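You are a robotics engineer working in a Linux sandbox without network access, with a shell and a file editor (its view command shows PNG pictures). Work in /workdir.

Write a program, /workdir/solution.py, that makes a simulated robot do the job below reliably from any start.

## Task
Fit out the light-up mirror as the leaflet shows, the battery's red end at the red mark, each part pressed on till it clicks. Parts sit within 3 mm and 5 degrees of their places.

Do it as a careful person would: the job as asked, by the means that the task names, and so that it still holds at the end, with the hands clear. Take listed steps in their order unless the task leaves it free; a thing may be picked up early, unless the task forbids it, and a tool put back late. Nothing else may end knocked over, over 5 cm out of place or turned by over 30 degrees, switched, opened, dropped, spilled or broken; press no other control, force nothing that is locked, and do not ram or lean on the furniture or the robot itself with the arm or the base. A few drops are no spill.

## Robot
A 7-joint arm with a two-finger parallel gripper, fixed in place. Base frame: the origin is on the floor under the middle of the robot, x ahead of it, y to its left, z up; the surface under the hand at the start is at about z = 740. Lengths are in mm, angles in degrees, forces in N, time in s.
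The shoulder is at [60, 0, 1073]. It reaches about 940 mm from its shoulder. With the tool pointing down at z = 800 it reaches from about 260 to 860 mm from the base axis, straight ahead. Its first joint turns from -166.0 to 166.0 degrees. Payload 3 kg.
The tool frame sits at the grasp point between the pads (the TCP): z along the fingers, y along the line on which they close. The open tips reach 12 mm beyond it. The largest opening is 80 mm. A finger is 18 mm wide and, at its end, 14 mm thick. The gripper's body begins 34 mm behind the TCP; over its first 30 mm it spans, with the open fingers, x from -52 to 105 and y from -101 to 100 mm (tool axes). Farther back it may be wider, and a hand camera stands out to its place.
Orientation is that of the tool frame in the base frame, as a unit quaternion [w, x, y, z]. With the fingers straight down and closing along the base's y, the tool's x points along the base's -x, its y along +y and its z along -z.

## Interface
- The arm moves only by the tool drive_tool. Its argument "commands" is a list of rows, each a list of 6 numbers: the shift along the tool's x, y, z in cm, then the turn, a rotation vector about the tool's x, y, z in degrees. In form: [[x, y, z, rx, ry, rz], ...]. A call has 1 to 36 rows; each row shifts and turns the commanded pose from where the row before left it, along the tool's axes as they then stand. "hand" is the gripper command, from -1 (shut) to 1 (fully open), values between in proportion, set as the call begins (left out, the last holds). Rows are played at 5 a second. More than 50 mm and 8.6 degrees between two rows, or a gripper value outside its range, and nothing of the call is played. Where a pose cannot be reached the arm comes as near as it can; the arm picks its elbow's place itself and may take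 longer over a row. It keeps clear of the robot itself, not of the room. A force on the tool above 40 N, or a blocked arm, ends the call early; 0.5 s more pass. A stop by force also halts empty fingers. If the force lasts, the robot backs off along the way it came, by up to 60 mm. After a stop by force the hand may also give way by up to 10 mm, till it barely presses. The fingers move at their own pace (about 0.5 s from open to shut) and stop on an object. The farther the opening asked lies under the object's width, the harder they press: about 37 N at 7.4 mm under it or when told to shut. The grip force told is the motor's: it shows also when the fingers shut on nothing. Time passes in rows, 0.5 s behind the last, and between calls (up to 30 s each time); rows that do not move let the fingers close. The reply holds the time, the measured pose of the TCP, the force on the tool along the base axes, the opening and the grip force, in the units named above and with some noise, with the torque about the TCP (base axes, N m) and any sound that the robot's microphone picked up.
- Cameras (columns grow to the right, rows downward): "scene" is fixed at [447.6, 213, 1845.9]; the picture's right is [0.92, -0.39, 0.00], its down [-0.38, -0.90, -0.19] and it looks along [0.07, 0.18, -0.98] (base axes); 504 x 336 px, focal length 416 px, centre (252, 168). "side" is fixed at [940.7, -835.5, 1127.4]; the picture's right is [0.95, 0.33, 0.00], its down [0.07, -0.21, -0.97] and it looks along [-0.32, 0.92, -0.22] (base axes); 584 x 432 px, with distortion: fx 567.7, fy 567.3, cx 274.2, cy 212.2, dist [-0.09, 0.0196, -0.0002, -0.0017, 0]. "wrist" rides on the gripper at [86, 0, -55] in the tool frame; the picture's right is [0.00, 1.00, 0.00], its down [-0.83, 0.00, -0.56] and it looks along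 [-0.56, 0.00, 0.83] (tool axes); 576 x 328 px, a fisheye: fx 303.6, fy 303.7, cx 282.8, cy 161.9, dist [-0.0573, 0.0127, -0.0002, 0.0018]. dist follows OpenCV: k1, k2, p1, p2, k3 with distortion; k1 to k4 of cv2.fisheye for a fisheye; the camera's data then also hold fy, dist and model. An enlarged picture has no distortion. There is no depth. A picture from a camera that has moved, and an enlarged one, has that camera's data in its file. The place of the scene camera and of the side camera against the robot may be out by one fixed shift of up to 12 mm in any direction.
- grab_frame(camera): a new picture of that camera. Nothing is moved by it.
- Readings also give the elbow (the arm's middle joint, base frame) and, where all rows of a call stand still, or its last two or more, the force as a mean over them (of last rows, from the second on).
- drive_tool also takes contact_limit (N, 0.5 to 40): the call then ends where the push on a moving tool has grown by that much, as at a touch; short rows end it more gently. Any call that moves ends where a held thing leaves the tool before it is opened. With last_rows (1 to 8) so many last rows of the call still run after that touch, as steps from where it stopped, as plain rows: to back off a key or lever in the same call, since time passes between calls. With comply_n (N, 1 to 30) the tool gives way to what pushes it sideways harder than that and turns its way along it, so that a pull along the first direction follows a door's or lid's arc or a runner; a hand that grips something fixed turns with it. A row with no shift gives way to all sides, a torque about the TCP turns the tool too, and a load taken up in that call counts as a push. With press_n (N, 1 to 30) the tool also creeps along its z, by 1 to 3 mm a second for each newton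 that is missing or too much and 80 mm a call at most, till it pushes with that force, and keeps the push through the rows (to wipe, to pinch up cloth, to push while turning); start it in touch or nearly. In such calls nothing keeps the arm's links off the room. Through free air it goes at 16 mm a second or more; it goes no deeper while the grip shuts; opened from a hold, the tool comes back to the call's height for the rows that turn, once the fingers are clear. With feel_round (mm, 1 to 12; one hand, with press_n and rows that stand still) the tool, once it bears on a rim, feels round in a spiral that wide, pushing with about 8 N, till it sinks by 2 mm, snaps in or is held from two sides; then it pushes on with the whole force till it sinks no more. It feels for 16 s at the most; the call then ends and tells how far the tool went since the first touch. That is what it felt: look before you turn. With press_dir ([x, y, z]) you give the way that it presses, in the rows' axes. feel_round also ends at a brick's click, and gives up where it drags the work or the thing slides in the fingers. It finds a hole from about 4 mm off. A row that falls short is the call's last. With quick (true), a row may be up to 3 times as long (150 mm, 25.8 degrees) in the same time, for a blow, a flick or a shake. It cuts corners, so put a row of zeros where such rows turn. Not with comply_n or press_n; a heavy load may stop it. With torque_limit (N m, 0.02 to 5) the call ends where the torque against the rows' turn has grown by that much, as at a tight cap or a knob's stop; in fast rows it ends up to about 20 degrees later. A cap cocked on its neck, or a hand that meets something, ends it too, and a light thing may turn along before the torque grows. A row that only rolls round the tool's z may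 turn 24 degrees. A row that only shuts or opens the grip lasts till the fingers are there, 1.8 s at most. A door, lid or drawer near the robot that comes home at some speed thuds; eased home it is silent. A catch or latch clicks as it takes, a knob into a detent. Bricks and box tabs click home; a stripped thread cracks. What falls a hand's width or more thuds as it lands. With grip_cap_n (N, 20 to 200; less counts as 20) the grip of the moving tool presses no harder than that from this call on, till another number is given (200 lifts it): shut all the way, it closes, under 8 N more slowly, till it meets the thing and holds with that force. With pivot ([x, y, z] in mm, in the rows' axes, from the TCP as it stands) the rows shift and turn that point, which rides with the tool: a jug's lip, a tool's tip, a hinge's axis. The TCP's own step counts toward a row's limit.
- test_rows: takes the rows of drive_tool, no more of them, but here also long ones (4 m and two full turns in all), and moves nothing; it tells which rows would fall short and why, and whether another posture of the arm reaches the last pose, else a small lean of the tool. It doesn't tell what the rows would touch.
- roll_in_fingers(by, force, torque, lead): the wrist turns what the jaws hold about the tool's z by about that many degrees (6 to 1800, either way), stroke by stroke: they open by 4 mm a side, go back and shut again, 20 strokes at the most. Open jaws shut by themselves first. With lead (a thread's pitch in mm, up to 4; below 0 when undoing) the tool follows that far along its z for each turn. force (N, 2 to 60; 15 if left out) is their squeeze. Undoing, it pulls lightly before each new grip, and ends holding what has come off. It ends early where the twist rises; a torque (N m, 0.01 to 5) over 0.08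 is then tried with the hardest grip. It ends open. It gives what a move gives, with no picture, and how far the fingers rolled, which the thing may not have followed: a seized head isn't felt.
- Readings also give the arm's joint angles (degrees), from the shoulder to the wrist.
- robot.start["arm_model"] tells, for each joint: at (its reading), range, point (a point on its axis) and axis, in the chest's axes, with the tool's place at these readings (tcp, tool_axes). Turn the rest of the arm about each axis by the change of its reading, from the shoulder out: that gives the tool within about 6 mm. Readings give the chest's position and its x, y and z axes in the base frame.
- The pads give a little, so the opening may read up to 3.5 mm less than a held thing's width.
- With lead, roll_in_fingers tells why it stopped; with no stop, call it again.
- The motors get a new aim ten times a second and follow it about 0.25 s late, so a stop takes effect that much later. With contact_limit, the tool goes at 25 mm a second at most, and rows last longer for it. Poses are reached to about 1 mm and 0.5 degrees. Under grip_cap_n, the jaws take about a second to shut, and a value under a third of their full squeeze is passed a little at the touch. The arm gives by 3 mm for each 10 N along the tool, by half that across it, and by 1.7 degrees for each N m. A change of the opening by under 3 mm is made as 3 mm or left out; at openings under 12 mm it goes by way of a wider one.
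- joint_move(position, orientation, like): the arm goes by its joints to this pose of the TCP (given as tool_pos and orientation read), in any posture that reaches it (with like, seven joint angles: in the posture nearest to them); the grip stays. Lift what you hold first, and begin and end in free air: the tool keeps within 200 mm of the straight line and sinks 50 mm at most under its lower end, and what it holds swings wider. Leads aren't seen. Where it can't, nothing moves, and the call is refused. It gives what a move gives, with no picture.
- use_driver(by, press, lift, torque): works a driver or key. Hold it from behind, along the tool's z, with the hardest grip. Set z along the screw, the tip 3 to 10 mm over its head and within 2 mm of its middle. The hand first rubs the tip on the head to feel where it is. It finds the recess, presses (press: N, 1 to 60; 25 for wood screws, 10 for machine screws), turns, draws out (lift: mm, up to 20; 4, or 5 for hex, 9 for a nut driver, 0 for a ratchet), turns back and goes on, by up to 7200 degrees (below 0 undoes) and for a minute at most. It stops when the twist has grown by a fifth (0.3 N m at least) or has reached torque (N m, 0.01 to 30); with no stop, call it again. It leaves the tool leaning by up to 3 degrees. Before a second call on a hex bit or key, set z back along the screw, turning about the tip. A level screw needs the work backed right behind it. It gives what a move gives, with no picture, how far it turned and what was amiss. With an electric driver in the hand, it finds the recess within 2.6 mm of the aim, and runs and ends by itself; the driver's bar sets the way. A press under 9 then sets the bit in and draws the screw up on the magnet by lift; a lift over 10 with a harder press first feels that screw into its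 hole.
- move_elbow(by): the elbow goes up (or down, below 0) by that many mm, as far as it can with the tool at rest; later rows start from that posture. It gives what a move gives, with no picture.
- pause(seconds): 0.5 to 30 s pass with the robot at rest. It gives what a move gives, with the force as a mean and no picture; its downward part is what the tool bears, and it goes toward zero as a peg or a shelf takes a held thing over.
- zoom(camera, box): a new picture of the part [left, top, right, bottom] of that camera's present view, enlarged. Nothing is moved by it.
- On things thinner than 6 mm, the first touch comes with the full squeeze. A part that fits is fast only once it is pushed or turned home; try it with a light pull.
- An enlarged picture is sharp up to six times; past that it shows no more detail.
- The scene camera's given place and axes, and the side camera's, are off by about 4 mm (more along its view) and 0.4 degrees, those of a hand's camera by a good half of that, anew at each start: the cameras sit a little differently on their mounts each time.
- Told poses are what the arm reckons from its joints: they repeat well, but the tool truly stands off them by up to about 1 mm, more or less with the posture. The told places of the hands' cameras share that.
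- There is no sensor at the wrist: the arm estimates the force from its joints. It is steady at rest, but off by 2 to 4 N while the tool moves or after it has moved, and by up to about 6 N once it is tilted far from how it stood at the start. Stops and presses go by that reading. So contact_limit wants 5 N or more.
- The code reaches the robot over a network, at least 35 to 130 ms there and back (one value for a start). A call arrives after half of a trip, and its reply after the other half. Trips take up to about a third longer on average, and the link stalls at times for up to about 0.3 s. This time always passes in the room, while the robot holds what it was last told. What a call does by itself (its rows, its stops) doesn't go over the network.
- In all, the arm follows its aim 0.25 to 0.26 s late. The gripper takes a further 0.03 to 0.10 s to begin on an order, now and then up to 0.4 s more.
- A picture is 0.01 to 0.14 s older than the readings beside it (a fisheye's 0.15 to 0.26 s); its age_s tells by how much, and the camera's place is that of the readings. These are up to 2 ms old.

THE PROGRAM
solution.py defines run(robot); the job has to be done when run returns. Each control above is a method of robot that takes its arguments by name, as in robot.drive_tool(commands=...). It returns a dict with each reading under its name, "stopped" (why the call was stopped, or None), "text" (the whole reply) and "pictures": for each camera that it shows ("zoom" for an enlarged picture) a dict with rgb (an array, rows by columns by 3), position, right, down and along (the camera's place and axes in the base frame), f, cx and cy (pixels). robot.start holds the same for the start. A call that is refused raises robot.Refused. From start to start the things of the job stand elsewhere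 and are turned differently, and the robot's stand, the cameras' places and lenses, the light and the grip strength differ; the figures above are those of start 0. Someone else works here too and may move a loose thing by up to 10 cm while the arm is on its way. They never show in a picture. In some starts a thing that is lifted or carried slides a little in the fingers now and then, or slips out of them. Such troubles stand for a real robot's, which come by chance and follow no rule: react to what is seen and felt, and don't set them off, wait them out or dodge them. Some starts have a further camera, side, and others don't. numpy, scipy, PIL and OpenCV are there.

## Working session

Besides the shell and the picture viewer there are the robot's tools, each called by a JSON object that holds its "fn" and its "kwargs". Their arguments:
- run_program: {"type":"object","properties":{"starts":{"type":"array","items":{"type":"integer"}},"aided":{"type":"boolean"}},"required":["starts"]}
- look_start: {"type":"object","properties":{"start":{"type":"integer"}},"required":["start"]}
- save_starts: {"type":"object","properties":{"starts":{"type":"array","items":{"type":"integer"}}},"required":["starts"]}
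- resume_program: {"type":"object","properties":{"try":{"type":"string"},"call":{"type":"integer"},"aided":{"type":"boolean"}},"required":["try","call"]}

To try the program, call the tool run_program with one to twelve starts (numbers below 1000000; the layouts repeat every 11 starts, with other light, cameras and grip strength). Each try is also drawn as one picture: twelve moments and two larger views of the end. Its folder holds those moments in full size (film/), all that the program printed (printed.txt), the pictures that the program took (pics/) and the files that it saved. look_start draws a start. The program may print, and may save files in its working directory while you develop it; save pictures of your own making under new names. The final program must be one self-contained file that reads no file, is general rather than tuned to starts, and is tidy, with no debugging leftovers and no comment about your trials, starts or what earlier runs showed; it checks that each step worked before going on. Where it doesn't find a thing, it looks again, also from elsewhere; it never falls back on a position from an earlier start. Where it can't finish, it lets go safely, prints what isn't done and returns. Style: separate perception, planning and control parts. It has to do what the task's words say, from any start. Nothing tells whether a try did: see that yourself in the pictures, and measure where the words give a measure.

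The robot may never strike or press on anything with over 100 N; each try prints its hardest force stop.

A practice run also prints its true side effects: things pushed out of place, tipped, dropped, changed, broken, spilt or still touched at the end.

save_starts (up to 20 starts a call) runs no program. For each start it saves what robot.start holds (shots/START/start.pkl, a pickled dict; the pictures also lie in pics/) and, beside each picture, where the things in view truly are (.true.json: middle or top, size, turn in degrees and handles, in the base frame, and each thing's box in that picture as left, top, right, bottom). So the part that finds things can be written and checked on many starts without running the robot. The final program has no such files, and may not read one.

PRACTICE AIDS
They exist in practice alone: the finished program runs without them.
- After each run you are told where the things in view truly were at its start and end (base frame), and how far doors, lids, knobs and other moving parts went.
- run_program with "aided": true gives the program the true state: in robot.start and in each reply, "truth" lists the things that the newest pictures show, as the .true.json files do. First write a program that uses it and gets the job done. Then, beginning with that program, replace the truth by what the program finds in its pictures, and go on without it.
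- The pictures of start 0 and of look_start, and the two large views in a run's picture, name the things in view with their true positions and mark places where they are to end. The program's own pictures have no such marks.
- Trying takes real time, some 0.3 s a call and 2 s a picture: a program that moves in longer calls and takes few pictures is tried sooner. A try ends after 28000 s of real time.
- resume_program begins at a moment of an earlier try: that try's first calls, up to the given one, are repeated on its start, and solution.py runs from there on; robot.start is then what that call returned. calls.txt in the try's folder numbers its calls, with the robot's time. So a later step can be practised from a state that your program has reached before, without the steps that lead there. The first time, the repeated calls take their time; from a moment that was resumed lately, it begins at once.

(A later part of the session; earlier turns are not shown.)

```bash
cd /workdir && cat src/31_camera.py src/32_edges.py src/33_survey.py
```

```text
# ======================================================================================
# Perception
# ======================================================================================


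class Camera:
    """A picture with the place and the lens it was taken with."""

    def __init__(self, data):
        self.rgb = data["rgb"]
        axes = Rotation.from_matrix(np.array([data["right"], data["down"], data["along"]]).T)
        self.pose = pose(axes.as_matrix(), data["position"])
        self.focal = np.array([data["f"], data.get("fy", data["f"])], float)
        self.centre = np.array([data["cx"], data["cy"]], float)
        self.fisheye = data["dist"] if data.get("model") == "fisheye" else None
        self._tone = None

    @property
    def eye(self):
        return self.pose[:3, 3]

    @property
    def size(self):
        return np.array(self.rgb.shape[1::-1])

    @property
    def tone(self):
        if self._tone is None:
            self._tone = cv2.GaussianBlur(self.rgb.astype(np.float32), (0, 0), 0.8)
        return self._tone

    def depth(self, points):
        return (points - self.eye) @ self.pose[:3, 2]

    def project(self, points):
        local = (np.asarray(points, float) - self.eye) @ self.pose[:3, :3]
        if self.fisheye is None:
            return local[..., :2] / np.maximum(local[..., 2:], 1) * self.focal + self.centre
        off_axis = np.arctan2(np.linalg.norm(local[..., :2], axis=-1), local[..., 2])
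        bent = off_axis * np.polyval([*self.fisheye[::-1], 1], off_axis ** 2)
        return unit(local[..., :2]) * bent[..., None] * self.focal + self.centre

    def hit(self, pixels, height):
        """Where the rays of pixels meet a level plane (pictures without distortion)."""
        xy = (np.asarray(pixels, float) - self.centre) / self.focal
        rays = xy @ self.pose[:3, :2].T + self.pose[:3, 2]
        return self.eye + rays * ((height - self.eye[2]) / np.minimum(rays[..., 2:], -1e-3))

    def shows(self, points, border=4):
        pixels = self.project(points)
        return ((pixels > border) & (pixels < self.size - border)).all(-1) & (self.depth(points) > 10)


def sample(image, pixels):
    """The image's values at pixel positions; pixel centres lie at halves."""
    where = (pixels.reshape(len(pixels), -1, 2) - 0.5).astype(np.float32)
    values = cv2.remap(image, where, None, cv2.INTER_LINEAR, borderMode=cv2.BORDER_REPLICATE)
    return values.reshape(pixels.shape[:-1] + image.shape[2:])


def stitch(whole, tiles, zoom):
    """One large picture from enlarged parts of a camera's view, matched in exposure."""
    large = copy(whole)
    large.focal, large.centre, large._tone = whole.focal * zoom, whole.centre * zoom, None
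    size = np.rint(whole.size * zoom).astype(int)
    large.rgb = cv2.resize(whole.rgb, tuple(size), interpolation=cv2.INTER_LINEAR)
    for tile in tiles:
        scale = large.focal / tile.focal
        offset = large.centre - 0.5 - (tile.centre - 0.5) * scale
        warp = np.c_[np.diag(scale), offset]
        pixels = lattice(*[np.linspace(4, n - 4, 40) for n in tile.size])
        there = sample(whole.tone, (pixels * scale + offset) / zoom)
        gain = np.median((there + 1) / (sample(tile.tone, pixels) + 1), axis=0)
        matched = (tile.rgb * gain).clip(0, 255).astype(np.uint8)
        cv2.warpAffine(matched, warp, tuple(size), large.rgb, cv2.INTER_LINEAR, cv2.BORDER_TRANSPARENT)
    return large


def silhouette(camera, points):
    """The convex outline of points in the picture."""
    return cv2.convexHull(np.rint(camera.project(points) - 0.5).clip(-9999, 9999).astype(np.int32))


def visible_edges(camera, solids, blockers=()):
    """The solids' edges that the picture shows; each solid is a shape and its pose.

    Solids hide those behind them, and blockers (clouds of points) hide everything.
    """
    width, height = camera.size
    hidden = np.zeros((height, width), np.uint8)
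    for cloud in blockers:
        outline = silhouette(camera, cloud[camera.depth(cloud) > 5])
        cv2.polylines(cv2.fillConvexPoly(hidden, outline, 1), [outline], True, 1, 9)
    found = [np.empty((0, 6))]
    for shape, T in sorted(solids, key=lambda solid: draw_order(camera, *solid)):
        hull = apply(T, shape.hull)
        if isinstance(shape, Lathe) and not camera.shows(hull).any():
            continue
        points, tangents = shape.edges(apply(inverse(T), camera.eye))
        edges = np.hstack([apply(T, points), tangents @ T[:3, :3].T])
        edges = edges[camera.shows(edges[:, :3])]
        columns, rows = camera.project(edges[:, :3]).astype(int).T
        found.append(edges[hidden[rows, columns] == 0])
        if np.ptp(shape.hull[:, 2]) > 0 and (camera.depth(hull) > 5).all():
            cv2.fillConvexPoly(hidden, silhouette(camera, hull), 1)
    return np.hsplit(np.vstack(found), 2)


def draw_order(camera, shape, T):
    """Near things first, then what is drawn on the frame, then the frame's body."""
    layer = 2 if shape is FRAME.shape else int(np.ptp(shape.hull[:, 2]) == 0)
    return layer, np.linalg.norm(apply(T, shape.hull.mean(0)) - camera.eye)


class Probe:
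    """The picture's contrast across a model's edges, up to reach pixels on either side."""

    def __init__(self, camera, points, tangents, reach):
        self.pixels = camera.project(points)
        along = unit(camera.project(points + 0.1 * tangents) - self.pixels)
        self.across, self.reach = along[:, ::-1] * [1, -1], int(reach) + 2
        steps = np.arange(-self.reach - 1, self.reach + 2)[:, None, None]
        where = (self.pixels[:, None, None] + self.across[:, None, None] * steps
                 + along[:, None, None] * np.array([-1.5, 0, 1.5])[:, None])
        profile = sample(camera.tone, where).mean(2)
        self.slope = np.linalg.norm(profile[:, 2:] - profile[:, :-2], axis=-1)
        self.contrast = self.slope / (profile[:, 1:-1].mean(-1) + 25)

    def votes(self, offsets, blur):
        """For each row of offsets, how much edge lies there."""
        strength = self.contrast / (self.contrast + 0.15)
        strength -= ndimage.minimum_filter1d(strength, 9, axis=1)
        strength = ndimage.maximum_filter1d(strength, 2 * int(blur) + 1, axis=1)
        strength = ndimage.gaussian_filter1d(strength, 0.6 * blur, axis=1)
        strength[:, [0, -1]] = strength.mean()
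        columns = np.rint(offsets + self.reach).astype(int).clip(0, 2 * self.reach)
        return strength[np.arange(len(strength)), columns].sum(1)

    def nearest(self):
        """The offset of the nearest clear edge at each point, and that edge's contrast."""
        slope, rows = self.slope, np.arange(len(self.slope))
        peaks = (slope[:, 1:-1] >= slope[:, :-2]) & (slope[:, 1:-1] > slope[:, 2:])
        contrast, offsets = self.contrast[:, 1:-1] * peaks, np.arange(1 - self.reach, self.reach)
        best = (contrast / (contrast + 0.15) * np.exp(-0.5 * (offsets / (0.35 * self.reach)) ** 2)).argmax(1)
        before, at, after = (slope[rows, best + k] for k in range(3))
        fraction = 0.5 * (before - after) / np.minimum(before - 2 * at + after, -1e-6)
        return offsets[best] + fraction.clip(-1, 1), contrast[rows, best]


def robust_step(jacobian, offsets, contrast, prior):
    """The change that brings a model's edges onto the picture's, and the share of them that agree."""
    change = np.zeros(jacobian.shape[1])
    for _ in range(8):
        weights = (contrast / (contrast + 0.1)) ** 2 / (1 + (offsets - jacobian @ change) ** 2)
        change = np.linalg.solve((jacobian.T * weights) @ jacobian + np.diag(4 / prior ** 2),
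                                 (jacobian.T * weights) @ offsets)
    return change, np.mean((np.abs(offsets - jacobian @ change) < 1.6) & (contrast > 0.05))


def fit_edges(camera, solids, motion, span, blockers=(), rounds=3):
    """Finds how solids have moved: the x, each within its span, for which motion(x) fits best.

    Returns x and the share of the visible edges that the picture bears out.
    """
    span = np.array(span, float)
    x, quality, count = np.zeros(len(span)), 0.0, {2: 21, 3: 13, 4: 9, 5: 7, 6: 5}[len(span)]
    grid = lattice(*[np.linspace(-1, 1, count)] * len(span))
    for stage in range(rounds + 2):
        moved = motion(x)
        points, tangents = visible_edges(camera, [(shape, moved @ T) for shape, T in solids], blockers)
        if len(points) < 12:
            return x, 0.0
        keep = slice(None, None, len(points) // 500 + 1) if stage < rounds else slice(None)
        points, tangents = points[keep], tangents[keep]
        rates = np.stack([camera.project(apply(motion(x + step) @ inverse(moved), points))
                          - camera.project(points) for step in 0.02 * np.eye(len(x))], -1) / 0.02
        if stage < rounds:
            window = span * 0.4 ** stage
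            reach = np.percentile((np.linalg.norm(rates, axis=1) * window).sum(1), 80)
            probe = Probe(camera, points, tangents, np.clip(reach, 4, 120))
            jacobian = np.einsum("ik,ikd->id", probe.across, rates)
            blur = max(1.0, np.median(np.abs(jacobian * window).sum(1)) / (count - 1))
            x = x + window * grid[probe.votes((grid * window) @ jacobian.T, blur).argmax()]
        else:
            probe = Probe(camera, points, tangents, 4)
            change, quality = robust_step(np.einsum("ik,ikd->id", probe.across, rates), *probe.nearest(), span)
            x = x + change
    return x, quality


def sliding(thing):
    """A thing's motion on its surface: a shift and, unless it makes no difference, a turn."""
    centre = shift(*thing.middle)
    return lambda x: centre @ flat(x[0], x[1], 0, *x[2:]) @ inverse(centre)


def solids_of(thing, fitted=()):
    """The solids that a thing shows; for the frame, with the parts fitted to it."""
    if thing.kind is not FRAME:
        return [thing.solid]
    return [thing.solid] + [(shape, thing.pose @ T) for shape, T in [*FITTINGS, *MARKINGS, *fitted]]


def locate(camera, thing, reach, swing, blockers=(), fitted=(), rounds=3):
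    """The thing where its edges are seen, within reach and swing of where it is thought to be."""
    span = [reach, reach] if thing.stands_round else [reach, reach, swing]
    x, quality = fit_edges(camera, solids_of(thing, fitted), sliding(thing), span, blockers, rounds)
    return Thing(thing.kind, sliding(thing)(x) @ thing.pose), quality


def filled(mask):
    return ndimage.binary_fill_holes(mask)


def opened(mask, size):
    return cv2.morphologyEx(mask.astype(np.uint8), cv2.MORPH_OPEN, np.ones((size, size))) > 0


def widened(mask, size):
    return cv2.dilate(mask.astype(np.uint8), np.ones((2 * int(size) + 1,) * 2)) > 0


def find_table(camera):
    """Points all over the table, which is the hull of the large warm-coloured areas."""
    red, _, blue = np.moveaxis(np.log(camera.tone + 8), -1, 0)
    warm = cv2.threshold(np.clip((red - blue) * 250, 0, 255).astype(np.uint8), 0, 1, cv2.THRESH_OTSU)[1]
    labels, _ = ndimage.label(opened(warm, 5))
    areas = np.bincount(labels.ravel(), minlength=2)[1:]
    wood = np.isin(labels, 1 + np.flatnonzero(areas >= 0.25 * areas.max()))
    top = cv2.fillConvexPoly(np.zeros_like(warm), cv2.convexHull(cv2.findNonZero(wood.astype(np.uint8))), 1)
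    return camera.hit(np.argwhere(top[::3, ::3])[:, ::-1] * 3 + 0.5, TABLE_TOP)


class View:
    """A picture of the table from above, sorted into colour classes by comparison with the wood."""

    def __init__(self, camera, table, blockers=()):
        self.camera = camera
        self.scale = camera.focal[0] / camera.depth(camera.hit(camera.size / 2, TABLE_TOP))
        self.table = self.cover(table).astype(np.uint8)
        self.clear = self.table > 0
        for cloud in blockers:
            self.clear &= ~self.cover(cloud)
        red, green, blue = np.moveaxis(np.log(camera.tone + 8), -1, 0)
        wood = np.abs(red - blue - np.percentile((red - blue)[self.clear], 80)) < 0.2
        u, v, light = (band - np.median(band[wood & self.clear]) for band in (red - green, green - blue, green))
        self.redness = u - 0.55 * v
        self.classes = np.select(
            [self.redness > 0.25, (v - 1.8 * u > 0.22) & (v > -0.12), u + v < -0.85, u + v > -0.29,
             (camera.tone[..., :2] > 235).all(-1), light > 0.28],
            [RED, YELLOW, BLUE, WOOD, GLARE, WHITE], DARK).astype(np.uint8)

    def cover(self, points):
        """The pixels that a convex cloud of points covers."""
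        mask, points = np.zeros(self.camera.size[::-1], np.uint8), points[self.camera.depth(points) > 20]
        return (cv2.fillConvexPoly(mask, silhouette(self.camera, points), 1) if len(points) else mask) > 0

    def at(self, points, image=None):
        """The classes seen at points, or another image's values; 0 outside the picture."""
        image = self.classes if image is None else image
        pixels = np.floor(self.camera.project(points)).astype(int)
        inside = pixels.clip(0, self.camera.size - 1)
        return image[inside[..., 1], inside[..., 0]] * (inside == pixels).all(-1)

    def learn_frame(self, frame):
        """Sets the frame's own tint apart from white, so that a globe on it stands out."""
        pale = self.cover(frame.hull) & (self.classes == WHITE)
        if pale.any():
            tint = cv2.GaussianBlur(self.redness, (0, 0), 1.5)
            self.classes[pale & (tint > np.median(tint[pale]) - 0.035)] = PINK

    def patches(self, kind, allowed):
        """Pixels at the middles of patches that have the kind's colour and breadth."""
        mask = cv2.morphologyEx((self.classes & kind.colour > 0).astype(np.uint8), cv2.MORPH_CLOSE, np.ones((3, 3)))
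        mask = (filled(mask & self.table) if kind.breadth[1] > 20 else mask) & allowed
        coarse = max(1, int(kind.breadth[0] * self.scale / 5))
        radius = cv2.distanceTransform(np.pad(mask[::coarse, ::coarse], 1).astype(np.uint8), cv2.DIST_L2, 5)
        radius = radius[1:-1, 1:-1] * coarse / self.scale
        spread = kind.breadth[0] * self.scale / coarse
        smooth = cv2.GaussianBlur(radius, (0, 0), spread)
        peaks = (smooth == ndimage.maximum_filter(smooth, 2 * int(spread) + 3))
        return np.argwhere(peaks & (radius > kind.breadth[0]) & (radius < kind.breadth[1]))[:, ::-1] * coarse + 0.5

    def likeness(self, thing, shifts):
        """How well the colours in and round the thing match it, for each of the shifts."""
        shape, camera = thing.kind.shape, self.camera
        facing = (unit(apply(inverse(thing.pose), camera.eye) - shape.points) * shape.normals).sum(1)
        area = np.cumsum(shape.areas * facing.clip(0) * (facing > 0.25) * (shape.paints != ANY))
        chosen = np.searchsorted(area, (np.arange(151) + 0.5) / 151 * area[-1])
        seen = self.at(apply(thing.pose, shape.points[chosen]) + shifts[:, None])
        inside = np.where(seen == 0, 0.7, seen & shape.paints[chosen] > 0).mean(1)
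        outline = camera.project(apply(thing.pose, shape.hull[::len(shape.hull) // 150 + 1]))
        outline = outline[ConvexHull(outline).vertices]
        outline = np.vstack([outline, outline[:1]])
        length = np.r_[0, np.cumsum(np.linalg.norm(np.diff(outline, axis=0), axis=1))]
        ring = np.stack([np.interp(np.linspace(0, length[-1], 60), length, line) for line in outline.T], 1)
        ring += unit(ring - ring.mean(0)) * self.scale * (2 + 0.04 * thing.kind.size.max())
        ring = camera.hit(ring, thing.middle[2]) + shifts[:, None]
        spill = (self.at(ring) & thing.kind.colour > 0) & (self.at(ring, self.table) > 0)
        return inside - 0.6 * spill.mean(1)

    def match(self, kind, rest, spot, yaws):
        """The best likeness of the kind lying near the spot, and the thing that gives it."""
        reach, swing = 0.35 * kind.size.max(), 180 / len(yaws)
        for _ in range(3):
            shifts = lattice(*[np.linspace(-reach, reach, 7)] * 2, [0])
            scores = np.array([self.likeness(Thing(kind, flat(*spot, yaw) @ rest), shifts) for yaw in yaws])
            row, column = np.unravel_index(scores.argmax(), scores.shape)
            spot, yaw = spot + shifts[column], yaws[row]
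            yaws = yaw + swing * np.linspace(-1, 1, 5) if len(yaws) > 1 else yaws
            reach, swing = reach / 3, swing / 2
        return scores.max(), Thing(kind, flat(*spot, yaw) @ rest)

    def candidates(self, kind, allowed, surface=lambda pixel: TABLE_TOP):
        """Where the kind seems to lie, likeliest first."""
        found = []
        for pixel in self.patches(kind, allowed):
            for rest in kind.rests:
                floor = surface(pixel)
                spot = np.r_[self.camera.hit(pixel, floor + apply(rest, kind.middle)[2])[:2], floor]
                period = 180 if len(kind.spins) in (2, 4) else 360
                yaws = [0] if Thing(kind, rest).stands_round else np.arange(0, period, period / 16)
                found.append(self.match(kind, rest, spot, yaws))
        return sorted(found, key=lambda entry: -entry[0])


def find_frame(view, fitted):
    """The frame, told from its likenesses and turned the right way by its edges; else None."""
    tried = []
    for _, rough in view.candidates(FRAME, view.clear)[:3]:
        for spin in FRAME.spins:
            tried.append(locate(view.camera, Thing(FRAME, rough.pose @ turn(Z, spin)), 24, 8, fitted=fitted, rounds=4))
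    frame, quality = max(tried, key=lambda entry: entry[1], default=(None, 0))
    return frame if quality > 0.45 else None


def find_rack(view, allowed):
    for likeness, rough in view.candidates(RACK, allowed)[:1]:
        if likeness > 0.7:
            return locate(view.camera, rough, 8, 5)[0]
    return None


def find_leaflet(view, allowed):
    """The leaning sheet whose foot, laid along a side of the largest pale patch, covers it best."""
    labels, count = ndimage.label(opened(filled((view.classes != WOOD) & allowed), int(50 * view.scale)))
    if not count:
        return None
    patch = labels == 1 + np.argmax(ndimage.sum(view.classes == WHITE, labels, range(1, count + 1)))
    outline = cv2.convexHull(cv2.findNonZero(patch.astype(np.uint8)))
    corners = view.camera.hit(cv2.approxPolyDP(outline, 8 * view.scale, True)[:, 0], TABLE_TOP)
    tried = []
    for a, b in zip(corners, np.roll(corners, 1, axis=0)):
        yaw = bearing(b - a) + 180 * (np.cross(b - a, corners.mean(0) - a)[2] < 0)
        for along in np.linspace(-0.5, 0.5, 5) * (LEAFLET.size[0] - np.linalg.norm(b - a)):
            sheet = Thing(LEAFLET, flat(*(a + b) / 2, yaw) @ shift(along, 0, 0) @ LEAFLET.rests[0])
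            sheet.pose = shift(*sheet.middle - apply(sheet.pose, [0, -LEAFLET.size[1] / 2, 0])) @ sheet.pose
            sheet.pose[2, 3] = TABLE_TOP + LEAFLET.rests[0][2, 3]
            covered = view.cover(sheet.hull) & allowed
            tried.append(((covered & patch).sum() / (covered | patch).sum(), sheet))
    share, sheet = max(tried, key=lambda entry: entry[0])
    return locate(view.camera, sheet, 30, 6, rounds=4)[0] if share > 0.55 else None


def floor_under(point, platforms):
    """The height of the frame or the rack if the point is over one of them, else the table's."""
    for thing in platforms:
        if (np.abs(apply(inverse(thing.pose), point)[:2]) < thing.kind.size[:2] / 2).all():
            return thing.pose[2, 3] + thing.kind.size[2]
    return TABLE_TOP


def reversed_part(part):
    """The part turned end for end about its widest place."""
    centre = shift(*apply(part.pose, Z * part.kind.waist))
    return Thing(part.kind, centre @ turn(Z, 180) @ inverse(centre) @ part.pose)


def either_way(camera, part, reach, swing, blockers=(), rounds=3):
    """Like locate, but a round part that lies on its side may also point the other way."""
    tried = [locate(camera, part, reach, swing, blockers, rounds=rounds)]
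    if part.kind.round and not part.stands_round:
        other, quality = locate(camera, reversed_part(tried[0][0]), 3, 15, blockers, rounds=rounds)
        tried.append((other, quality - 0.04))
    return max(tried, key=lambda entry: entry[1])


def find_parts(view, wanted, allowed, platforms, refuted=()):
    """The loose parts in view, at most as many of each kind as are wanted.

    Refuted parts are earlier sightings that a closer look did not bear out.
    """
    def surface(pixel):
        return floor_under(view.camera.hit(pixel, TABLE_TOP + DECK + 10), platforms)

    tried = []
    for kind in PARTS:
        for likeness, rough in view.candidates(kind, allowed, surface) if wanted[kind] else ():
            if likeness > 0.55:
                part, quality = either_way(view.camera, rough, 3, 12, rounds=2)
                doubt = sum(other.kind is kind and overlap(part, other) for other in refuted)
                tried.append((likeness + 0.7 * quality + 0.2 * (part.rest == 0) - 0.25 * doubt, part))
    parts = []
    for score, part in sorted(tried, key=lambda entry: -entry[0]):
        more = sum(other.kind is part.kind for other in parts) < wanted[part.kind]
        if score > 1.05 and more and not any(overlap(part, other) for other in parts):
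            parts.append(part)
    return parts


def overlap(part, other):
    return np.linalg.norm(part.middle - other.middle) < 0.42 * (part.kind.size.min() + other.kind.size.min())


def find_clutter(view, allowed):
    """Points over whatever else stands on the table; what is broad or runs off it counts as tall."""
    labels, _ = ndimage.label(opened((view.classes != WOOD) & allowed, int(9 * view.scale) + 1))
    at_the_edge = widened(view.table == 0, 20 * view.scale) & opened(labels > 0, int(22 * view.scale))
    broad = np.isin(labels, labels[at_the_edge | opened(labels > 0, int(45 * view.scale))])
    pixels = np.argwhere(labels[::2, ::2]) * 2
    points = view.camera.hit(pixels[:, ::-1], TABLE_TOP)
    return points + np.where(broad[tuple(pixels.T)], 330, 45)[:, None] * Z


def sight_parts(view, layout, refuted):
    """The loose parts that a view shows; the frame and the rack are searched for those still missing."""
    platforms = [thing for thing in (layout.frame, layout.rack) if thing]
    view.learn_frame(layout.frame)
    allowed = view.clear & ~view.cover(layout.leaflet.hull) if layout.leaflet else view.clear
    raised_area = np.any([view.cover(thing.hull) for thing in platforms], 0)
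    wanted = {kind: len(layout.empty_seats(kind)) for kind in PARTS}
    for shape, T in FITTINGS + layout.on_frame():
        allowed = allowed & ~view.cover(apply(layout.frame.pose @ T, shape.hull))
    parts = find_parts(view, wanted, allowed & ~raised_area, platforms, refuted)
    for part in parts:
        wanted[part.kind] -= 1
    more = find_parts(view, wanted, allowed & raised_area, platforms, refuted)
    return parts + [part for part in more if not any(overlap(part, other) for other in parts)]


def read_layout(view, layout, refuted):
    """Brings the layout up to date with a view of the whole table; False if it shows no frame."""
    frame = find_frame(view, layout.on_frame())
    if frame is None:
        return False
    if layout.frame is None or np.abs(frame.hull - layout.frame.hull).max() > 3:
        layout.frame = frame
    allowed = view.clear & ~view.cover(frame.hull)
    layout.leaflet = find_leaflet(view, allowed) or layout.leaflet
    layout.rack = find_rack(view, allowed) or layout.rack
    layout.loose = sight_parts(view, layout, refuted)
    for thing in (layout.leaflet, layout.rack, *layout.loose, *(layout.seated(*entry) for entry in layout.fitted)):
        allowed = allowed & ~view.cover(thing.hull) if thing else allowed
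    layout.clutter = find_clutter(view, ~widened(~allowed, 3 * view.scale))
    return True
```

```bash
cd /workdir && cat src/41_kinematics.py src/42_planner.py; cat dev/hooks.py dev/logs.py dev/ed.py dev/ev.sh; ls runs | tail -30
```

```text
# ======================================================================================
# Planning
# ======================================================================================


class Kinematics:
    """The arm's model; every method works on a batch of postures or poses."""

    def __init__(self, start):
        model, axes = start["arm_model"], np.array(start["chest axes"])
        chest = np.array(start["chest position"])
        self.zero, self.limits = np.radians(model["at"]), np.radians(model["range"])
        self.points = chest + np.array(model["point"]) @ axes
        self.axes = unit(np.array(model["axis"]) @ axes)
        tool_axes = Rotation.from_matrix((np.array(model["tool_axes"]) @ axes).T).as_matrix()
        self.tool = pose(tool_axes, chest + np.array(model["tcp"]) @ axes)
        self.skew = np.array([np.cross(np.eye(3), axis) for axis in self.axes])
        self.shoulder = self.points[0]

    def azimuth(self, points):
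        return bearing(points - self.shoulder)

    def radius(self, points):
        return np.linalg.norm((points - self.shoulder)[..., :2], axis=-1)

    def forward(self, q):
        """The tool's axes and place, and a point on each joint's axis with its direction."""
        R, t = np.tile(np.eye(3), (len(q), 1, 1)), np.zeros((len(q), 3))
        points, axes = np.empty((2, len(q), 7, 3))
        for j, K in enumerate(self.skew):
            points[:, j], axes[:, j] = R @ self.points[j] + t, R @ self.axes[j]
            change = (q[:, j] - self.zero[j])[:, None, None]
            R = R @ (np.eye(3) + np.sin(change) * K + (1 - np.cos(change)) * (K @ K))
            t = points[:, j] - R @ self.points[j]
        return R @ self.tool[:3, :3], R @ self.tool[:3, 3] + t, points, axes

    def refine(self, poses, q, steps):
        """Postures for the poses, from the guesses q, and whether they reach them."""
        low, high = self.limits.T
        for step in range(steps):
            R, p, points, axes = self.forward(q)
            twist = Rotation.from_matrix(poses[:, :3, :3] @ R.transpose(0, 2, 1)).as_rotvec()
            error = np.hstack([(poses[:, :3, 3] - p) / 300, twist])[..., None]
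            Jt = np.concatenate([np.cross(axes, p[:, None] - points) / 300, axes], 2)
            J = Jt.transpose(0, 2, 1)
            drift = -2 * ((2 * q - low - high) / (high - low)) ** 5
            drift[:, 2] -= 0.6 * q[:, 2]
            drift = drift[..., None] * (0.15 if step < steps - 6 else 0)
            dq = (Jt @ np.linalg.solve(J @ Jt + 5e-4 * np.eye(6), error - J @ drift) + drift)[..., 0]
            dq /= np.maximum(1, np.abs(dq).max(1, keepdims=True) / 0.35)
            q = np.clip(q + dq, low + 0.08, high - 0.08)
        return q, np.linalg.norm(error[..., 0], axis=1) < 0.004

    def strain(self, q):
        """How awkward postures are: near a limit, swivelled, or with a straight wrist or elbow."""
        room = np.degrees(np.minimum(q - self.limits[:, 0], self.limits[:, 1] - q))
        near = (np.clip(1 - room / 30, 0, 1) ** 2).sum(1)
        straight = np.clip(1 - np.degrees(q[:, [3, 5]]) / [45, 35], 0, None) ** 2
        return 4 * near + 3 * straight.sum(1) + 0.5 * q[:, 2] ** 2 + 0.25 * q[:, 4] ** 2

    def solve(self, poses):
        """The easiest posture for each pose and its strain, which is infinite out of reach."""
        poses = np.asarray(poses)
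        azimuth = self.azimuth(poses[:, :3, 3] - 200 * poses[:, :3, 2])
        roll = wrap(azimuth + 225 - yaw_of(poses)) - 45
        guess = np.tile([0, 0.3, 0, 1.9, 0, 1.0, 0], (len(poses), 1))
        guess[:, 0], guess[:, 6] = np.radians(azimuth), np.radians(roll)
        q, reached = self.refine(poses, guess, 30)
        return q, np.where(reached, self.strain(q), np.inf)

    def spheres(self, q):
        """Centres and radii of spheres that cover the arm from the upper arm to the flange."""
        R, tcp, points, axes = self.forward(q)
        shoulder, elbow, wrist, side = points[:, 1], points[:, 3], points[:, 4], axes[:, 5]
        balls = [((shoulder + points[:, 2]) / 2, 95), (elbow, 120), (0.65 * elbow + 0.35 * wrist, 85),
                 (0.3 * elbow + 0.7 * wrist + 75 * side, 50), (wrist + 72 * side, 60),
                 (wrist - 12 * side, 60), (tcp - 240 * R[..., 2], 55), (tcp - 185 * R[..., 2], 52)]
        return np.stack([centre for centre, _ in balls], 1), np.array([r for _, r in balls], float)

    def links(self, q):
        """Convex clouds of points round the arm's links in one posture."""
        centres, radii = self.spheres(q[None])
        balls = centres[0][:, None] + 1.15 * radii[:, None, None] * unit(lattice(*[[-1, -0.4, 0.4, 1]] * 3))
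        return [np.vstack(pair) for pair in zip(balls, balls[1:])]


RELEASE = 7   # how much wider than a part the fingers open to let it go


class Terrain:
    """The height of whatever stands on the table, on a grid."""

    CELL = 2.0

    def __init__(self, layout, without=None):
        things = [layout.rack, layout.leaflet, *layout.loose, *(layout.seated(*entry) for entry in layout.fitted)]
        if layout.leaflet:
            ridge = shift(*apply(layout.leaflet.pose, Y * LEAFLET.size[1] / 2))
            things.append(Thing(LEAFLET, ridge @ turn(Z, 180) @ inverse(ridge) @ layout.leaflet.pose))
        frame = solids_of(layout.frame) if layout.frame else []
        points = np.vstack([layout.table[:1], layout.clutter, *(apply(T, shape.points) for shape, T in frame), *(
            apply(thing.pose, thing.kind.shape.points) + 2 * Z for thing in things if thing and thing is not without)])
        self.corner = points[:, :2].min(0) - 80
        self.count = ((np.ptp(points[:, :2], axis=0) + 160) / self.CELL).astype(int)
        heights = np.full(self.count, TABLE_TOP, np.float32)
        np.maximum.at(heights, self.cells(points), points[:, 2].astype(np.float32))
        self.maps = {0: heights}

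    def cells(self, points):
        cells = ((points[..., :2] - self.corner) / self.CELL).astype(int).clip(0, self.count - 1)
        return cells[..., 0], cells[..., 1]

    def under(self, points, margin):
        """The greatest height within the margin of each point."""
        if margin not in self.maps:
            reach = int(margin / self.CELL)
            form = cv2.MORPH_ELLIPSE if 1 < reach < 10 else cv2.MORPH_RECT
            self.maps[margin] = cv2.dilate(self.maps[0], cv2.getStructuringElement(form, (2 * reach + 1,) * 2))
        return self.maps[margin][self.cells(points)]

    def clearance(self, poses, cloud, margin, floor=TABLE_TOP):
        """How far the cloud could sink at each pose before it touches anything."""
        gaps = []
        for batch in np.array_split(poses, len(poses) // 100 + 1):
            points = cloud @ batch[:, :3, :3].transpose(0, 2, 1) + batch[:, None, :3, 3]
            gaps.append((points[..., 2] - np.maximum(self.under(points, margin), floor)).min(1))
        return np.concatenate(gaps)


@dataclass(eq=False)
class Grasp:
    hold: np.ndarray   # the tool's pose in the part's axes
    width: float       # the part's width once it sits squarely between the pads
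    span: float        # its extent between the fingers as they come down
    cost: float


@dataclass(eq=False)
class Move:
    """Taking a part and either fitting it or, with no seat, laying it down for a better grasp."""
    cost: float
    part: Thing
    grasp: Grasp
    gap: float
    pick: np.ndarray
    put: np.ndarray = None
    seat: tuple = None


def off_the_floor(tool, gap):
    """The pose, raised just enough for the hand to clear z = 0."""
    return raised(tool, max(0.0, 1.2 - apply(tool, hand(gap))[:, 2].min()))


def squared(hold, planned):
    """A hold once the pads have centred the part and turned it flat against themselves."""
    offset = inverse(planned) @ hold
    return planned @ screw([offset[0, 3], 0, offset[2, 3], 0, np.degrees(np.arcsin(offset[0, 2])), 0])


def grasps(kind, rest, height, yaw_step=90, rolls=(0,), offsets=(0,)):
    """Grasps at a height on the part's z, or end to end at its middle, for one way of lying."""
    lying, found = kind.rests[rest], []
    yaws = range(0, 360, 180 if Thing(kind, lying).stands_round else yaw_step)
    pitches = 0, -15, 15, -30, 30, -42, -50 if kind is LAMP else -54
    for yaw, pitch, roll, offset in lattice(yaws, pitches, rolls, offsets):
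        closing = np.abs(heading(yaw + 90) @ lying[:3, :3])
        endwise = closing[2] > 0.7
        tool = tool_pose(apply(lying, kind.middle if endwise else Z * height), yaw, pitch, roll)
        tool = tool @ shift(offset, 0, -PAD_CENTRE)
        width, points = kind.size[closing > 0.4].min(), apply(inverse(tool) @ lying, kind.shape.points[::3])
        span = max(width, 2 * np.abs(points[np.abs(points[:, 0]) < 11, 1]).max())
        cost = abs(pitch) / 40 + abs(roll) / 4 + abs(offset) / 3 + 12 * (1 - closing.max())
        cost += 2 * endwise + 0.6 * (closing[0] > 0.7)
        if span < 72:
            found.append(Grasp(inverse(lying) @ off_the_floor(tool, span + 7), width, round(span), cost))
    return found


@cache
def fitting_grasps(kind, rest):
    """The grasps that leave the hand upright enough to press the part on."""
    return [grasp for grasp in grasps(kind, rest, kind.grip)
            if abs(grasp.hold[2, 1]) < 0.05 and -31 < pitch_of(grasp.hold) < 41]


@cache
def carrying_grasps(kind, rest, tier):
    """Grasps for moving a part elsewhere: square ones, skewed ones, or also rolled and off-centre."""
    return grasps(kind, rest, kind.waist, *[(), (15,), (15, (0, -12, 12), (0, -4, 4))][tier])


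class Planner:
    """Chooses grasps, seats and routes that keep the hand clear and the arm at ease."""

    def __init__(self, kinematics, layout):
        self.kinematics, self.layout = kinematics, layout
        self.failed = []   # tool poses that the arm failed to get to

    def rate(self, poses, gap, terrain):
        """The cost of having the tool at each pose; infinite where it can't be."""
        poses = np.asarray(poses)
        cost = np.full(len(poses), np.inf)
        free = terrain.clearance(poses, hand(gap), 2) > 0.3
        if not free.any():
            return cost
        poses, tips = poses[free], np.vstack(fingers(gap))
        q, strain = self.kinematics.solve(poses)
        cost[free] = strain + self.arm_risk(q, terrain)
        for tool in self.failed:
            cost[free] += 4 * (np.linalg.norm(poses[:, :2, 3] - tool[:2, 3], axis=1) < 50) * (
                np.linalg.norm(poses[:, :3, :3] - tool[:3, :3], axis=(1, 2)) < 0.3)
        for margin, weight in ((4, 1.5), (8, 0.7), (16, 0.3)):
            cost[free] += weight * (terrain.clearance(poses, tips, margin) < 0.3)
            cost[free] += 2 * weight * (1 - terrain.clearance(poses, GRIPPER_BODY, margin) / 5).clip(0, 1)
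        return cost

    def arm_risk(self, q, terrain):
        """Infinite where the arm would come down on something, or the wrist on the robot's stand."""
        centres, radii = self.kinematics.spheres(q)
        low = (centres[..., 2] - radii < terrain.under(centres, 60))[:, 1:].any(1)
        near = (self.kinematics.radius(centres) - radii)[:, 4:].min(1)
        return np.where(low | (near < 140), np.inf, 3 * (1 - (near - 140) / 60).clip(0, 1))

    def picks(self, part, choices, terrain):
        """The moves that take the part where it lies by one of the grasps, the best first."""
        spins, moves = part.kind.spins if part.stands_round else [0], []
        for span in {grasp.span for grasp in choices}:
            group = [grasp for grasp in choices if grasp.span == span]
            poses = np.array([[part.pose @ turn(Z, spin) @ grasp.hold for spin in spins] for grasp in group])
            for spare, penalty in ((13, 0), (6, 0.8)):
                costs = self.rate(poses.reshape(-1, 4, 4), span + spare, terrain).reshape(len(group), -1) + penalty
                moves += [Move(grasp.cost + row.min(), part, grasp, span + spare, tools[row.argmin()])
                          for grasp, row, tools in zip(group, costs, poses) if row.min() < np.inf]
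        return sorted(moves, key=lambda move: move.cost)

    def seating(self, kind, seat, grasp, terrain):
        """The cost and the tool's pose of the best way to fit a part held by this grasp."""
        poses = [self.layout.seated(kind, seat).pose @ turn(Z, spin) @ grasp.hold for spin in kind.spins]
        costs = self.rate(poses, grasp.width + RELEASE, terrain)
        return costs.min(), poses[costs.argmin()]

    def next_seat(self, kind):
        """The empty seat that is the hardest to get at, so that other parts don't block it."""
        terrain = Terrain(self.layout)
        costs = {seat: min(self.seating(kind, seat, grasp, terrain)[0] for grasp in fitting_grasps(kind, 0))
                 for seat in self.layout.empty_seats(kind)}
        return max(costs, key=lambda seat: costs[seat] if costs[seat] < np.inf else -1)

    def next_move(self, parts, seat):
        """A move towards filling the seat, with the part nearest to the frame that is easy to take."""
        kind, terrain, moves = parts[0].kind, Terrain(self.layout), []
        seatings = [{grasp: self.seating(kind, seat, grasp, terrain) for grasp in fitting_grasps(kind, rest)}
                    for rest in range(len(kind.rests))]
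        ease = min(cost for options in seatings for cost, _ in options.values())
        for part in sorted(parts, key=lambda part: np.linalg.norm(part.middle - self.layout.frame.middle)):
            terrain, options = Terrain(self.layout, part), seatings[part.rest]
            for move in self.picks(part, options, terrain):
                cost, put = options[move.grasp]
                moves.append(replace(move, cost=move.cost + cost, put=put, seat=seat))
            for tier, bearable in enumerate((4, 5, 8)):
                if all(move.cost > ease + bearable for move in moves):
                    picks = self.picks(part, carrying_grasps(kind, part.rest, tier), terrain)
                    moves += self.relayings(picks[:8], seatings, terrain)
            if any(move.cost < ease + 6 for move in moves):
                break
        return min((move for move in moves if move.cost < np.inf), key=lambda move: move.cost, default=None)

    def free_spots(self, terrain):
        """Bare places well inside the table and within easy reach, each turned in every way."""
        spots = lattice(*[np.arange(-900, 901, 50)] * 2, [TABLE_TOP])
        radius, inset = self.kinematics.radius(spots), self.layout.inset(spots)
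        spots = spots[(radius > 330) & (radius < 720) & (inset > 90) & (terrain.under(spots, 44) == TABLE_TOP)]
        spots = spots[np.argsort(np.linalg.norm(spots - self.layout.frame.middle, axis=1))[:40]]
        return np.array([flat(*spot, yaw) for spot in spots for yaw in range(0, 360, 30)]).reshape(-1, 4, 4)

    def relayings(self, picks, seatings, terrain):
        """Moves that lay a part down where, and in such a way that, it can be taken for fitting."""
        spots, moves = self.free_spots(terrain), []
        for rest, options in enumerate(seatings if picks and len(spots) else ()):
            kind, onward = picks[0].part.kind, np.full(len(spots), np.inf)
            for grasp, (cost, _) in sorted(options.items(), key=lambda item: item[1][0] + item[0].cost)[:2]:
                poses = spots @ kind.rests[rest] @ grasp.hold
                onward = np.minimum(onward, cost + grasp.cost + self.rate(poses, grasp.width + 19, terrain))
            best = np.argsort(onward)[:40]
            for move, spin in ((move, spin) for move in picks for spin in ((0, 180) if kind.round else (0,))):
                tool = kind.rests[rest] @ turn(Z, spin) @ move.grasp.hold
                if abs(tool[2, 1]) < 0.3 and -56 < pitch_of(tool) < 41:
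                    poses = spots[best] @ raised(off_the_floor(tool, move.gap), 0.3)
                    costs = onward[best] + self.rate(poses, move.gap, terrain) + 1 + (rest != move.part.rest)
                    costs += np.linalg.norm(spots[best, :3, 3] - move.part.middle, axis=1) / 600
                    moves.append(replace(move, cost=move.cost + costs.min(), put=poses[costs.argmin()]))
        return moves

    def travel_height(self, poses, cloud, terrain):
        """The least height of the tool at which the cloud passes safely over everything."""
        floor = max([TABLE_TOP + GLOBE.size[1], *(self.layout.seated(*entry).hull[:, 2].max()
                                                   for entry in self.layout.fitted)])
        return poses[:, 2, 3] + 12 - terrain.clearance(poses, cloud, 24, floor)

    def aloft(self, tool, cloud):
        """The pose, raised if need be to a safe height."""
        return raised(tool, max(0, self.travel_height(tool[None], cloud, Terrain(self.layout))[0] - tool[2, 3]))

    def paths(self, start, goal):
        """Ways between two poses: straight or round the robot, turning either way, tilted or upright."""
        f, ends = np.linspace(0, 1, 25), np.array([start, goal])
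        places, yaws, pitches, rolls = ends[:, :3, 3], yaw_of(ends), pitch_of(ends), np.interp(f, [0, 1], roll_of(ends))
        straight = places[0] + f[:, None] * (places[1] - places[0])
        azimuth, radius = (np.interp(f, [0, 1], measure(places))
                           for measure in (self.kinematics.azimuth, self.kinematics.radius))
        curved = np.c_[(self.kinematics.shoulder + radius[:, None] * heading(azimuth))[:, :2], straight[:, 2]]
        short = wrap(yaws[1] - yaws[0])
        tilts = np.interp(f, [0, 1], pitches), np.interp(f, [0, 0.25, 0.75, 1], [pitches[0], 0, 0, pitches[1]])
        return np.array([[tool_pose(*step) for step in zip(line, yaws[0] + f * swing, tilt, rolls)]
                         for line in (straight, curved) for swing in (short, short - np.copysign(360, short))
                         for tilt in tilts])

    def route(self, start, posture, goal, cloud, laden):
        """The poses of the best way across, at a safe height; None if the arm can follow none."""
        paths, terrain = self.paths(start, goal), Terrain(self.layout)
        for path in paths:
            path[:, 2, 3] = np.maximum(path[:, 2, 3], self.travel_height(path, cloud[::2], terrain).max())
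        q, worst = np.tile(posture, (len(paths), 1)), np.zeros(len(paths))
        for step in range(paths.shape[1]):
            q, reached = self.kinematics.refine(paths[:, step], q, 8 if step else 14)
            strain = np.where(reached, self.kinematics.strain(q), np.inf)
            worst = np.maximum(worst, strain + (self.arm_risk(q, terrain) if step else 0))
        length = np.linalg.norm(np.diff(paths[..., :3, :] * [300, 300, 300, 1], axis=1), axis=(2, 3)).sum(1)
        costs = 0.5 * worst + strain + length / 1000 + paths[:, :, 2, 3].max(1) / 200
        costs += laden * (1 - self.layout.inset(paths[:, :, :3, 3]).min(1) / 40).clip(0, 3)
        return paths[costs.argmin()] if costs.min() < np.inf else None

    def vantage(self, target, distance, mount, pitch, yaws, now):
        """The easiest pose, of those with these yaws, from which the hand's camera faces the target."""
        poses = []
        for yaw in yaws:
            tool = tool_pose(target, yaw, pitch)
            camera = tool @ mount
            poses.append(shift(*target - distance * camera[:3, 2] - camera[:3, 3]) @ tool)
        terrain, poses = Terrain(self.layout), np.array(poses)
        lifts = (self.travel_height(poses, hand(80), terrain) - poses[:, 2, 3]).clip(0)
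        poses[:, 2, 3] += lifts
        costs = self.rate(poses, 80, terrain) + lifts / 30 + np.abs(wrap(yaws - yaw_of(now))) / 400
        return poses[costs.argmin()] if costs.min() < np.inf else None

    def poking(self, part):
        """The easiest pose that has the shut fingertips on top of the part."""
        top = np.r_[part.middle[:2], part.hull[:, 2].max() + FINGER[:, 2].max()]
        poses = [tool_pose(top, yaw) for yaw in range(0, 360, 15)]
        return poses[self.rate(poses, 0, Terrain(self.layout)).argmin()]

    def lookouts(self):
        """Places spread over the part of the table that the arm can reach, from side to side."""
        spots = lattice(*[np.arange(-880, 881, 220)] * 2, [TABLE_TOP])
        radius = self.kinematics.radius(spots)
        spots = spots[(radius > 250) & (radius < 860) & (self.layout.inset(spots) > -40)]
        return spots[np.argsort(self.kinematics.azimuth(spots))]

    def parking(self, eye, tool, avoid=None):
        """A pose beside the table at which the arm hides little of it, if need be away from another."""
        kinematics, table = self.kinematics, self.layout.table[::12]
        table = table[kinematics.radius(table) < 900]
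        azimuths, now = np.arange(-100.0, 101, 10), kinematics.azimuth(tool[:3, 3])
        poses = np.array([tool_pose([*(kinematics.shoulder + 400 * heading(a))[:2], 1020], a + 135) for a in azimuths])
        centres, radii = kinematics.spheres(kinematics.solve(poses)[0])
        centres, radii = np.hstack([centres, poses[:, None, :3, 3] + 60 * Z]), np.r_[radii, 115]
        off_ray = np.linalg.norm(np.cross((centres - eye)[:, :, None], unit(table - eye)), axis=-1)
        costs = (off_ray < radii[:, None] + 20).any(1).mean(1) + 2e-4 * np.abs(azimuths - now)
        if avoid is not None:
            costs += np.abs(azimuths - kinematics.azimuth(avoid[:3, 3])) < 70
        return poses[costs.argmin()]


# ---- development hooks ----
import pickle, time, traceback
_LOG, _J = [], {}
def _t(): return _J['job'].arm.state.get('time_s')
def _r(v, n=1): return np.round(np.asarray(v, float), n).tolist()
def _keep(tag, camera, **kw):
    job = _J['job']
    _LOG.append(dict(tag=tag, t=_t(), jpg=cv2.imencode('.jpg', camera.rgb[..., ::-1], [cv2.IMWRITE_JPEG_QUALITY, 96])[1], pose=camera.pose.copy(), focal=camera.focal, centre=camera.centre,
                     tool=job.arm.tool, gap=job.arm.gap, frame=None if job.layout.frame is None else job.layout.frame.pose.copy(), fitted=[(k.name, s) for k, s in job.layout.fitted], **kw))
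    return len(_LOG) - 1
def _wrap(name, after):
    f = globals()[name]
    def g(*a, **k):
        r = f(*a, **k); after(r, *a, **k); return r
    globals()[name] = g
def _delta(A, B, axes, at):
    D = A @ inverse(B)
    return _r((apply(D, at) - at) @ axes), _r(Rotation.from_matrix(D[:3, :3]).as_rotvec(degrees=True) @ axes)
_wrap('examine', lambda r, c, p, b, *a: print('  #%d examine' % _keep('examine', c, kind=p.kind.name, prior=p.pose, found=r[0].pose, q=r[1]), p.kind.name, r[0].rest, _r(r[0].middle[:2]), 'moved', _r(r[0].middle - p.middle), round(angle_between(p.pose, r[0].pose)), 'q%.2f' % r[1]))
def _lvl(): return flat(0, 0, 0, yaw_of(_J['job'].arm.tool))[:3, :3]
_wrap('track_frame', lambda r, c, l, n, b, *a: print('  #%d frame' % _keep('frame', c, near=n, blockers=b, found=r[0], q=r[1]), *_delta(r[0], l.frame.pose, _lvl(), n), 'q%.2f' % r[1]))
_wrap('track_held', lambda r, c, p, tool, gap, *a: print('  #%d held' % _keep('held', c, kind=p.kind.name, prior=p.pose, found=r[0], q=r[1]), *_delta(r[0], p.pose, _lvl(), p.middle), 'q%.2f' % r[1]))
_wrap('seat_offset', lambda r, c, l, k, s, b, play: print('  #%d sits' % _keep('sits', c, kind=k.name, prior=l.seated(k, s).pose, found=shift(*r[0]) @ l.seated(k, s).pose, q=r[1]), _r(r[0] @ _lvl()), 'q%.2f' % r[1]))
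_wrap('frame_marks', lambda r, c, f, b: print('  #%d marks' % _keep('marks', c, blockers=b), r is not None))
_wrap('solve_mounting', lambda r, *a: print('  mount', _r(r[0][:3, 3], 2), _r(Rotation.from_matrix(r[0][:3, :3]).as_rotvec(degrees=True), 2), 'frame', _r(r[1].middle), round(yaw_of(r[1].pose), 2), 'misfit %.2f' % r[2]))
_wrap('solve_scene', lambda r, c, f, g: print('  scene', *_delta(r, np.eye(4), np.eye(3), f.middle)))
_wrap('read_layout', lambda r, v, l, *a: print('  #%d survey' % _keep('survey', v.camera, table=l.table, things=[(t.kind.name, t.pose) for t in (l.frame, l.leaflet, l.rack, *l.loose) if t]), r, [sum(p.kind is k for p in l.loose) for k in PARTS], 'odd', [(p.kind.name, p.rest) for p in l.loose if p.rest], _r(l.frame.middle) if l.frame else None))
def _method(cls, name, before=None, after=None):
    f = getattr(cls, name)
    def g(self, *a, **k):
        if before: before(self, *a, **k)
        r = f(self, *a, **k)
        if after: after(self, r, *a, **k)
        return r
    setattr(cls, name, g)
def _drove(self, r, rows, **o):
    s = self.state; goal = _J.get('goal')
    if s['stopped'] or s.get('heard') or 'feel_round' in o or (goal is not None and 'contact_limit' in o):
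        where = _r((self.tool[:3, 3] - goal[:3, 3]) @ _lvl()) if goal is not None else s['tool_pos']
        stop = s['stopped'] or ''
        print('    ', {k: v for k, v in o.items() if k != 'press_dir'}, where, 'F', s['wrist_force'], 'gap', s['finger_gap'], s.get('heard') or '', 'stop' if 'contact_limit' in o and 'force' in stop else stop[:200])
_method(Arm, 'drive', after=_drove)
_method(Job, '__init__', before=lambda self, robot: _J.update(job=self))
_method(Job, 'pick', before=lambda self, m: (_J.update(goal=None), print('t%.0f pick' % _t(), m.part.kind.name, _r(m.part.middle[:2], 0), 'pitch %.0f gap %.0f cost %.1f ->' % (pitch_of(m.pick), m.gap, m.cost), m.seat or _r(m.put[:2, 3], 0))), after=lambda self, r, m: print('   gap', self.arm.gap, self.arm.state['grip_force']))
_method(Job, 'insert', before=lambda self, k, g, *a: _J.update(goal=g))
_method(Job, 'fit', after=lambda self, r, m: _J.update(goal=None))
_method(Job, 'poke', before=lambda self, *a: print('  POKE'))
_run = run
def run(robot):
    t0 = time.time(); c0 = time.process_time()
    try:
        _run(robot)
    except Exception:
        traceback.print_exc(); print(traceback.format_exc())
    finally:
        pickle.dump(_LOG, open('log.pkl', 'wb'))
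        print(' ' * 2500 + '\nEND fitted', len(_J['job'].layout.fitted), 'sim %.0f real %.0f cpu %.0f' % (_t(), time.time() - t0, time.process_time() - c0))
from lib import *; src('10','20','31','32','33','34','41','42'); exec(open('/workdir/dev/dbg.py').read())
K={k.name:k for k in [*PARTS,FRAME,RACK,LEAFLET]}
def load(run): return pickle.load(open(glob.glob(f'/workdir/runs/{run}*')[0]+'/log.pkl' if not os.path.isdir(f'/workdir/runs/{run}') else f'/workdir/runs/{run}/log.pkl','rb'))
def cam(e):
    T=e['pose']; return Camera(dict(rgb=np.ascontiguousarray(cv2.imdecode(e['jpg'],1)[...,::-1]),right=T[:3,0],down=T[:3,1],along=T[:3,2],position=T[:3,3],f=e['focal'][0],fy=e['focal'][1],cx=e['centre'][0],cy=e['centre'][1]))
def layout(e):
    L=Layout(e.get('table'),Thing(FRAME,e['frame']),fitted=[(K[k],s) for k,s in e['fitted']])
    for k,T in e.get('things',[]):
        t=Thing(K[k],T)
        if t.kind is RACK: L.rack=t
        elif t.kind is LEAFLET: L.leaflet=t
        elif t.kind is not FRAME: L.loose.append(t)
    return L
def fb(e): return [apply(e['tool'],f) for f in fingers(e['gap'])]
def picture(e,i=''):
    c=cam(e); im=c.rgb.copy(); G=(0,255,0)
    if e['tag']=='survey':
        L=layout(e)
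        for k,T in e['things']: draw(c,solids_of(Thing(K[k],T),L.on_frame()),im=im,colour=G)
    elif e['tag']=='frame': draw(c,solids_of(Thing(FRAME,e['found']),layout(e).on_frame()),e['blockers'],im,G)
    elif e['tag']=='marks': draw(c,solids_of(Thing(FRAME,e['frame'])),e['blockers'],im,G)
    elif 'found' in e: draw(c,[(K[e['kind']].shape,e['found'])],fb(e),im,G)
    cv2.putText(im,f"{i} {e['tag']} {e.get('q',0):.2f}",(5,20),0,.7,(255,0,255),2)
    return im
def kinematics():
    return Kinematics(pickle.load(open('/workdir/shots/0/start.pkl','rb')))
if __name__=='__main__':
    g=load(sys.argv[1]); ims=[picture(g[int(i)],i) for i in sys.argv[2:]]
    save('/workdir/m1.png',grid(ims,min(3,len(ims))))
import os; os.chdir('/workdir/src')
def sub(f, a, b, n=1):
    s=open(f).read(); assert a in s, (f,a); open(f,'w').write(s.replace(a,b,n))
def between(f,a,b,new):
    s=open(f).read(); i=s.index(a); j=s.index(b,i) if b else len(s); open(f,'w').write(s[:i]+new+s[j:])
G,M,C,E,S,U,KI,P,A,J='10_geometry.py 20_models.py 31_camera.py 32_edges.py 33_survey.py 34_closeups.py 41_kinematics.py 42_planner.py 51_arm.py 60_job.py'.split()
#!/bin/bash
# setbacks with the line before
for d in "$@"; do echo "== $d"; grep -E -B${B:-1} '^(lamp|globe|battery|cover|button|knob|Stopped|Traceback|Not)|POKE' $d/printed.txt | grep -v '^--' | cut -c1-${W:-170} | head -${N:-24}; done
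002_start1
003_start0
004_start0
005_start0
006_start0
007_start0
008_start0
009_start0
010_start0
011_start0
012_start0
013_start0
014_start0
015_start0
016_start0
018_start1
018_start14
018_start18
018_start21
018_start23
018_start4
018_start5
018_start6
018_start8
018_start9
019_start0
020_start0
020_start1
020_start2
020_start3
```

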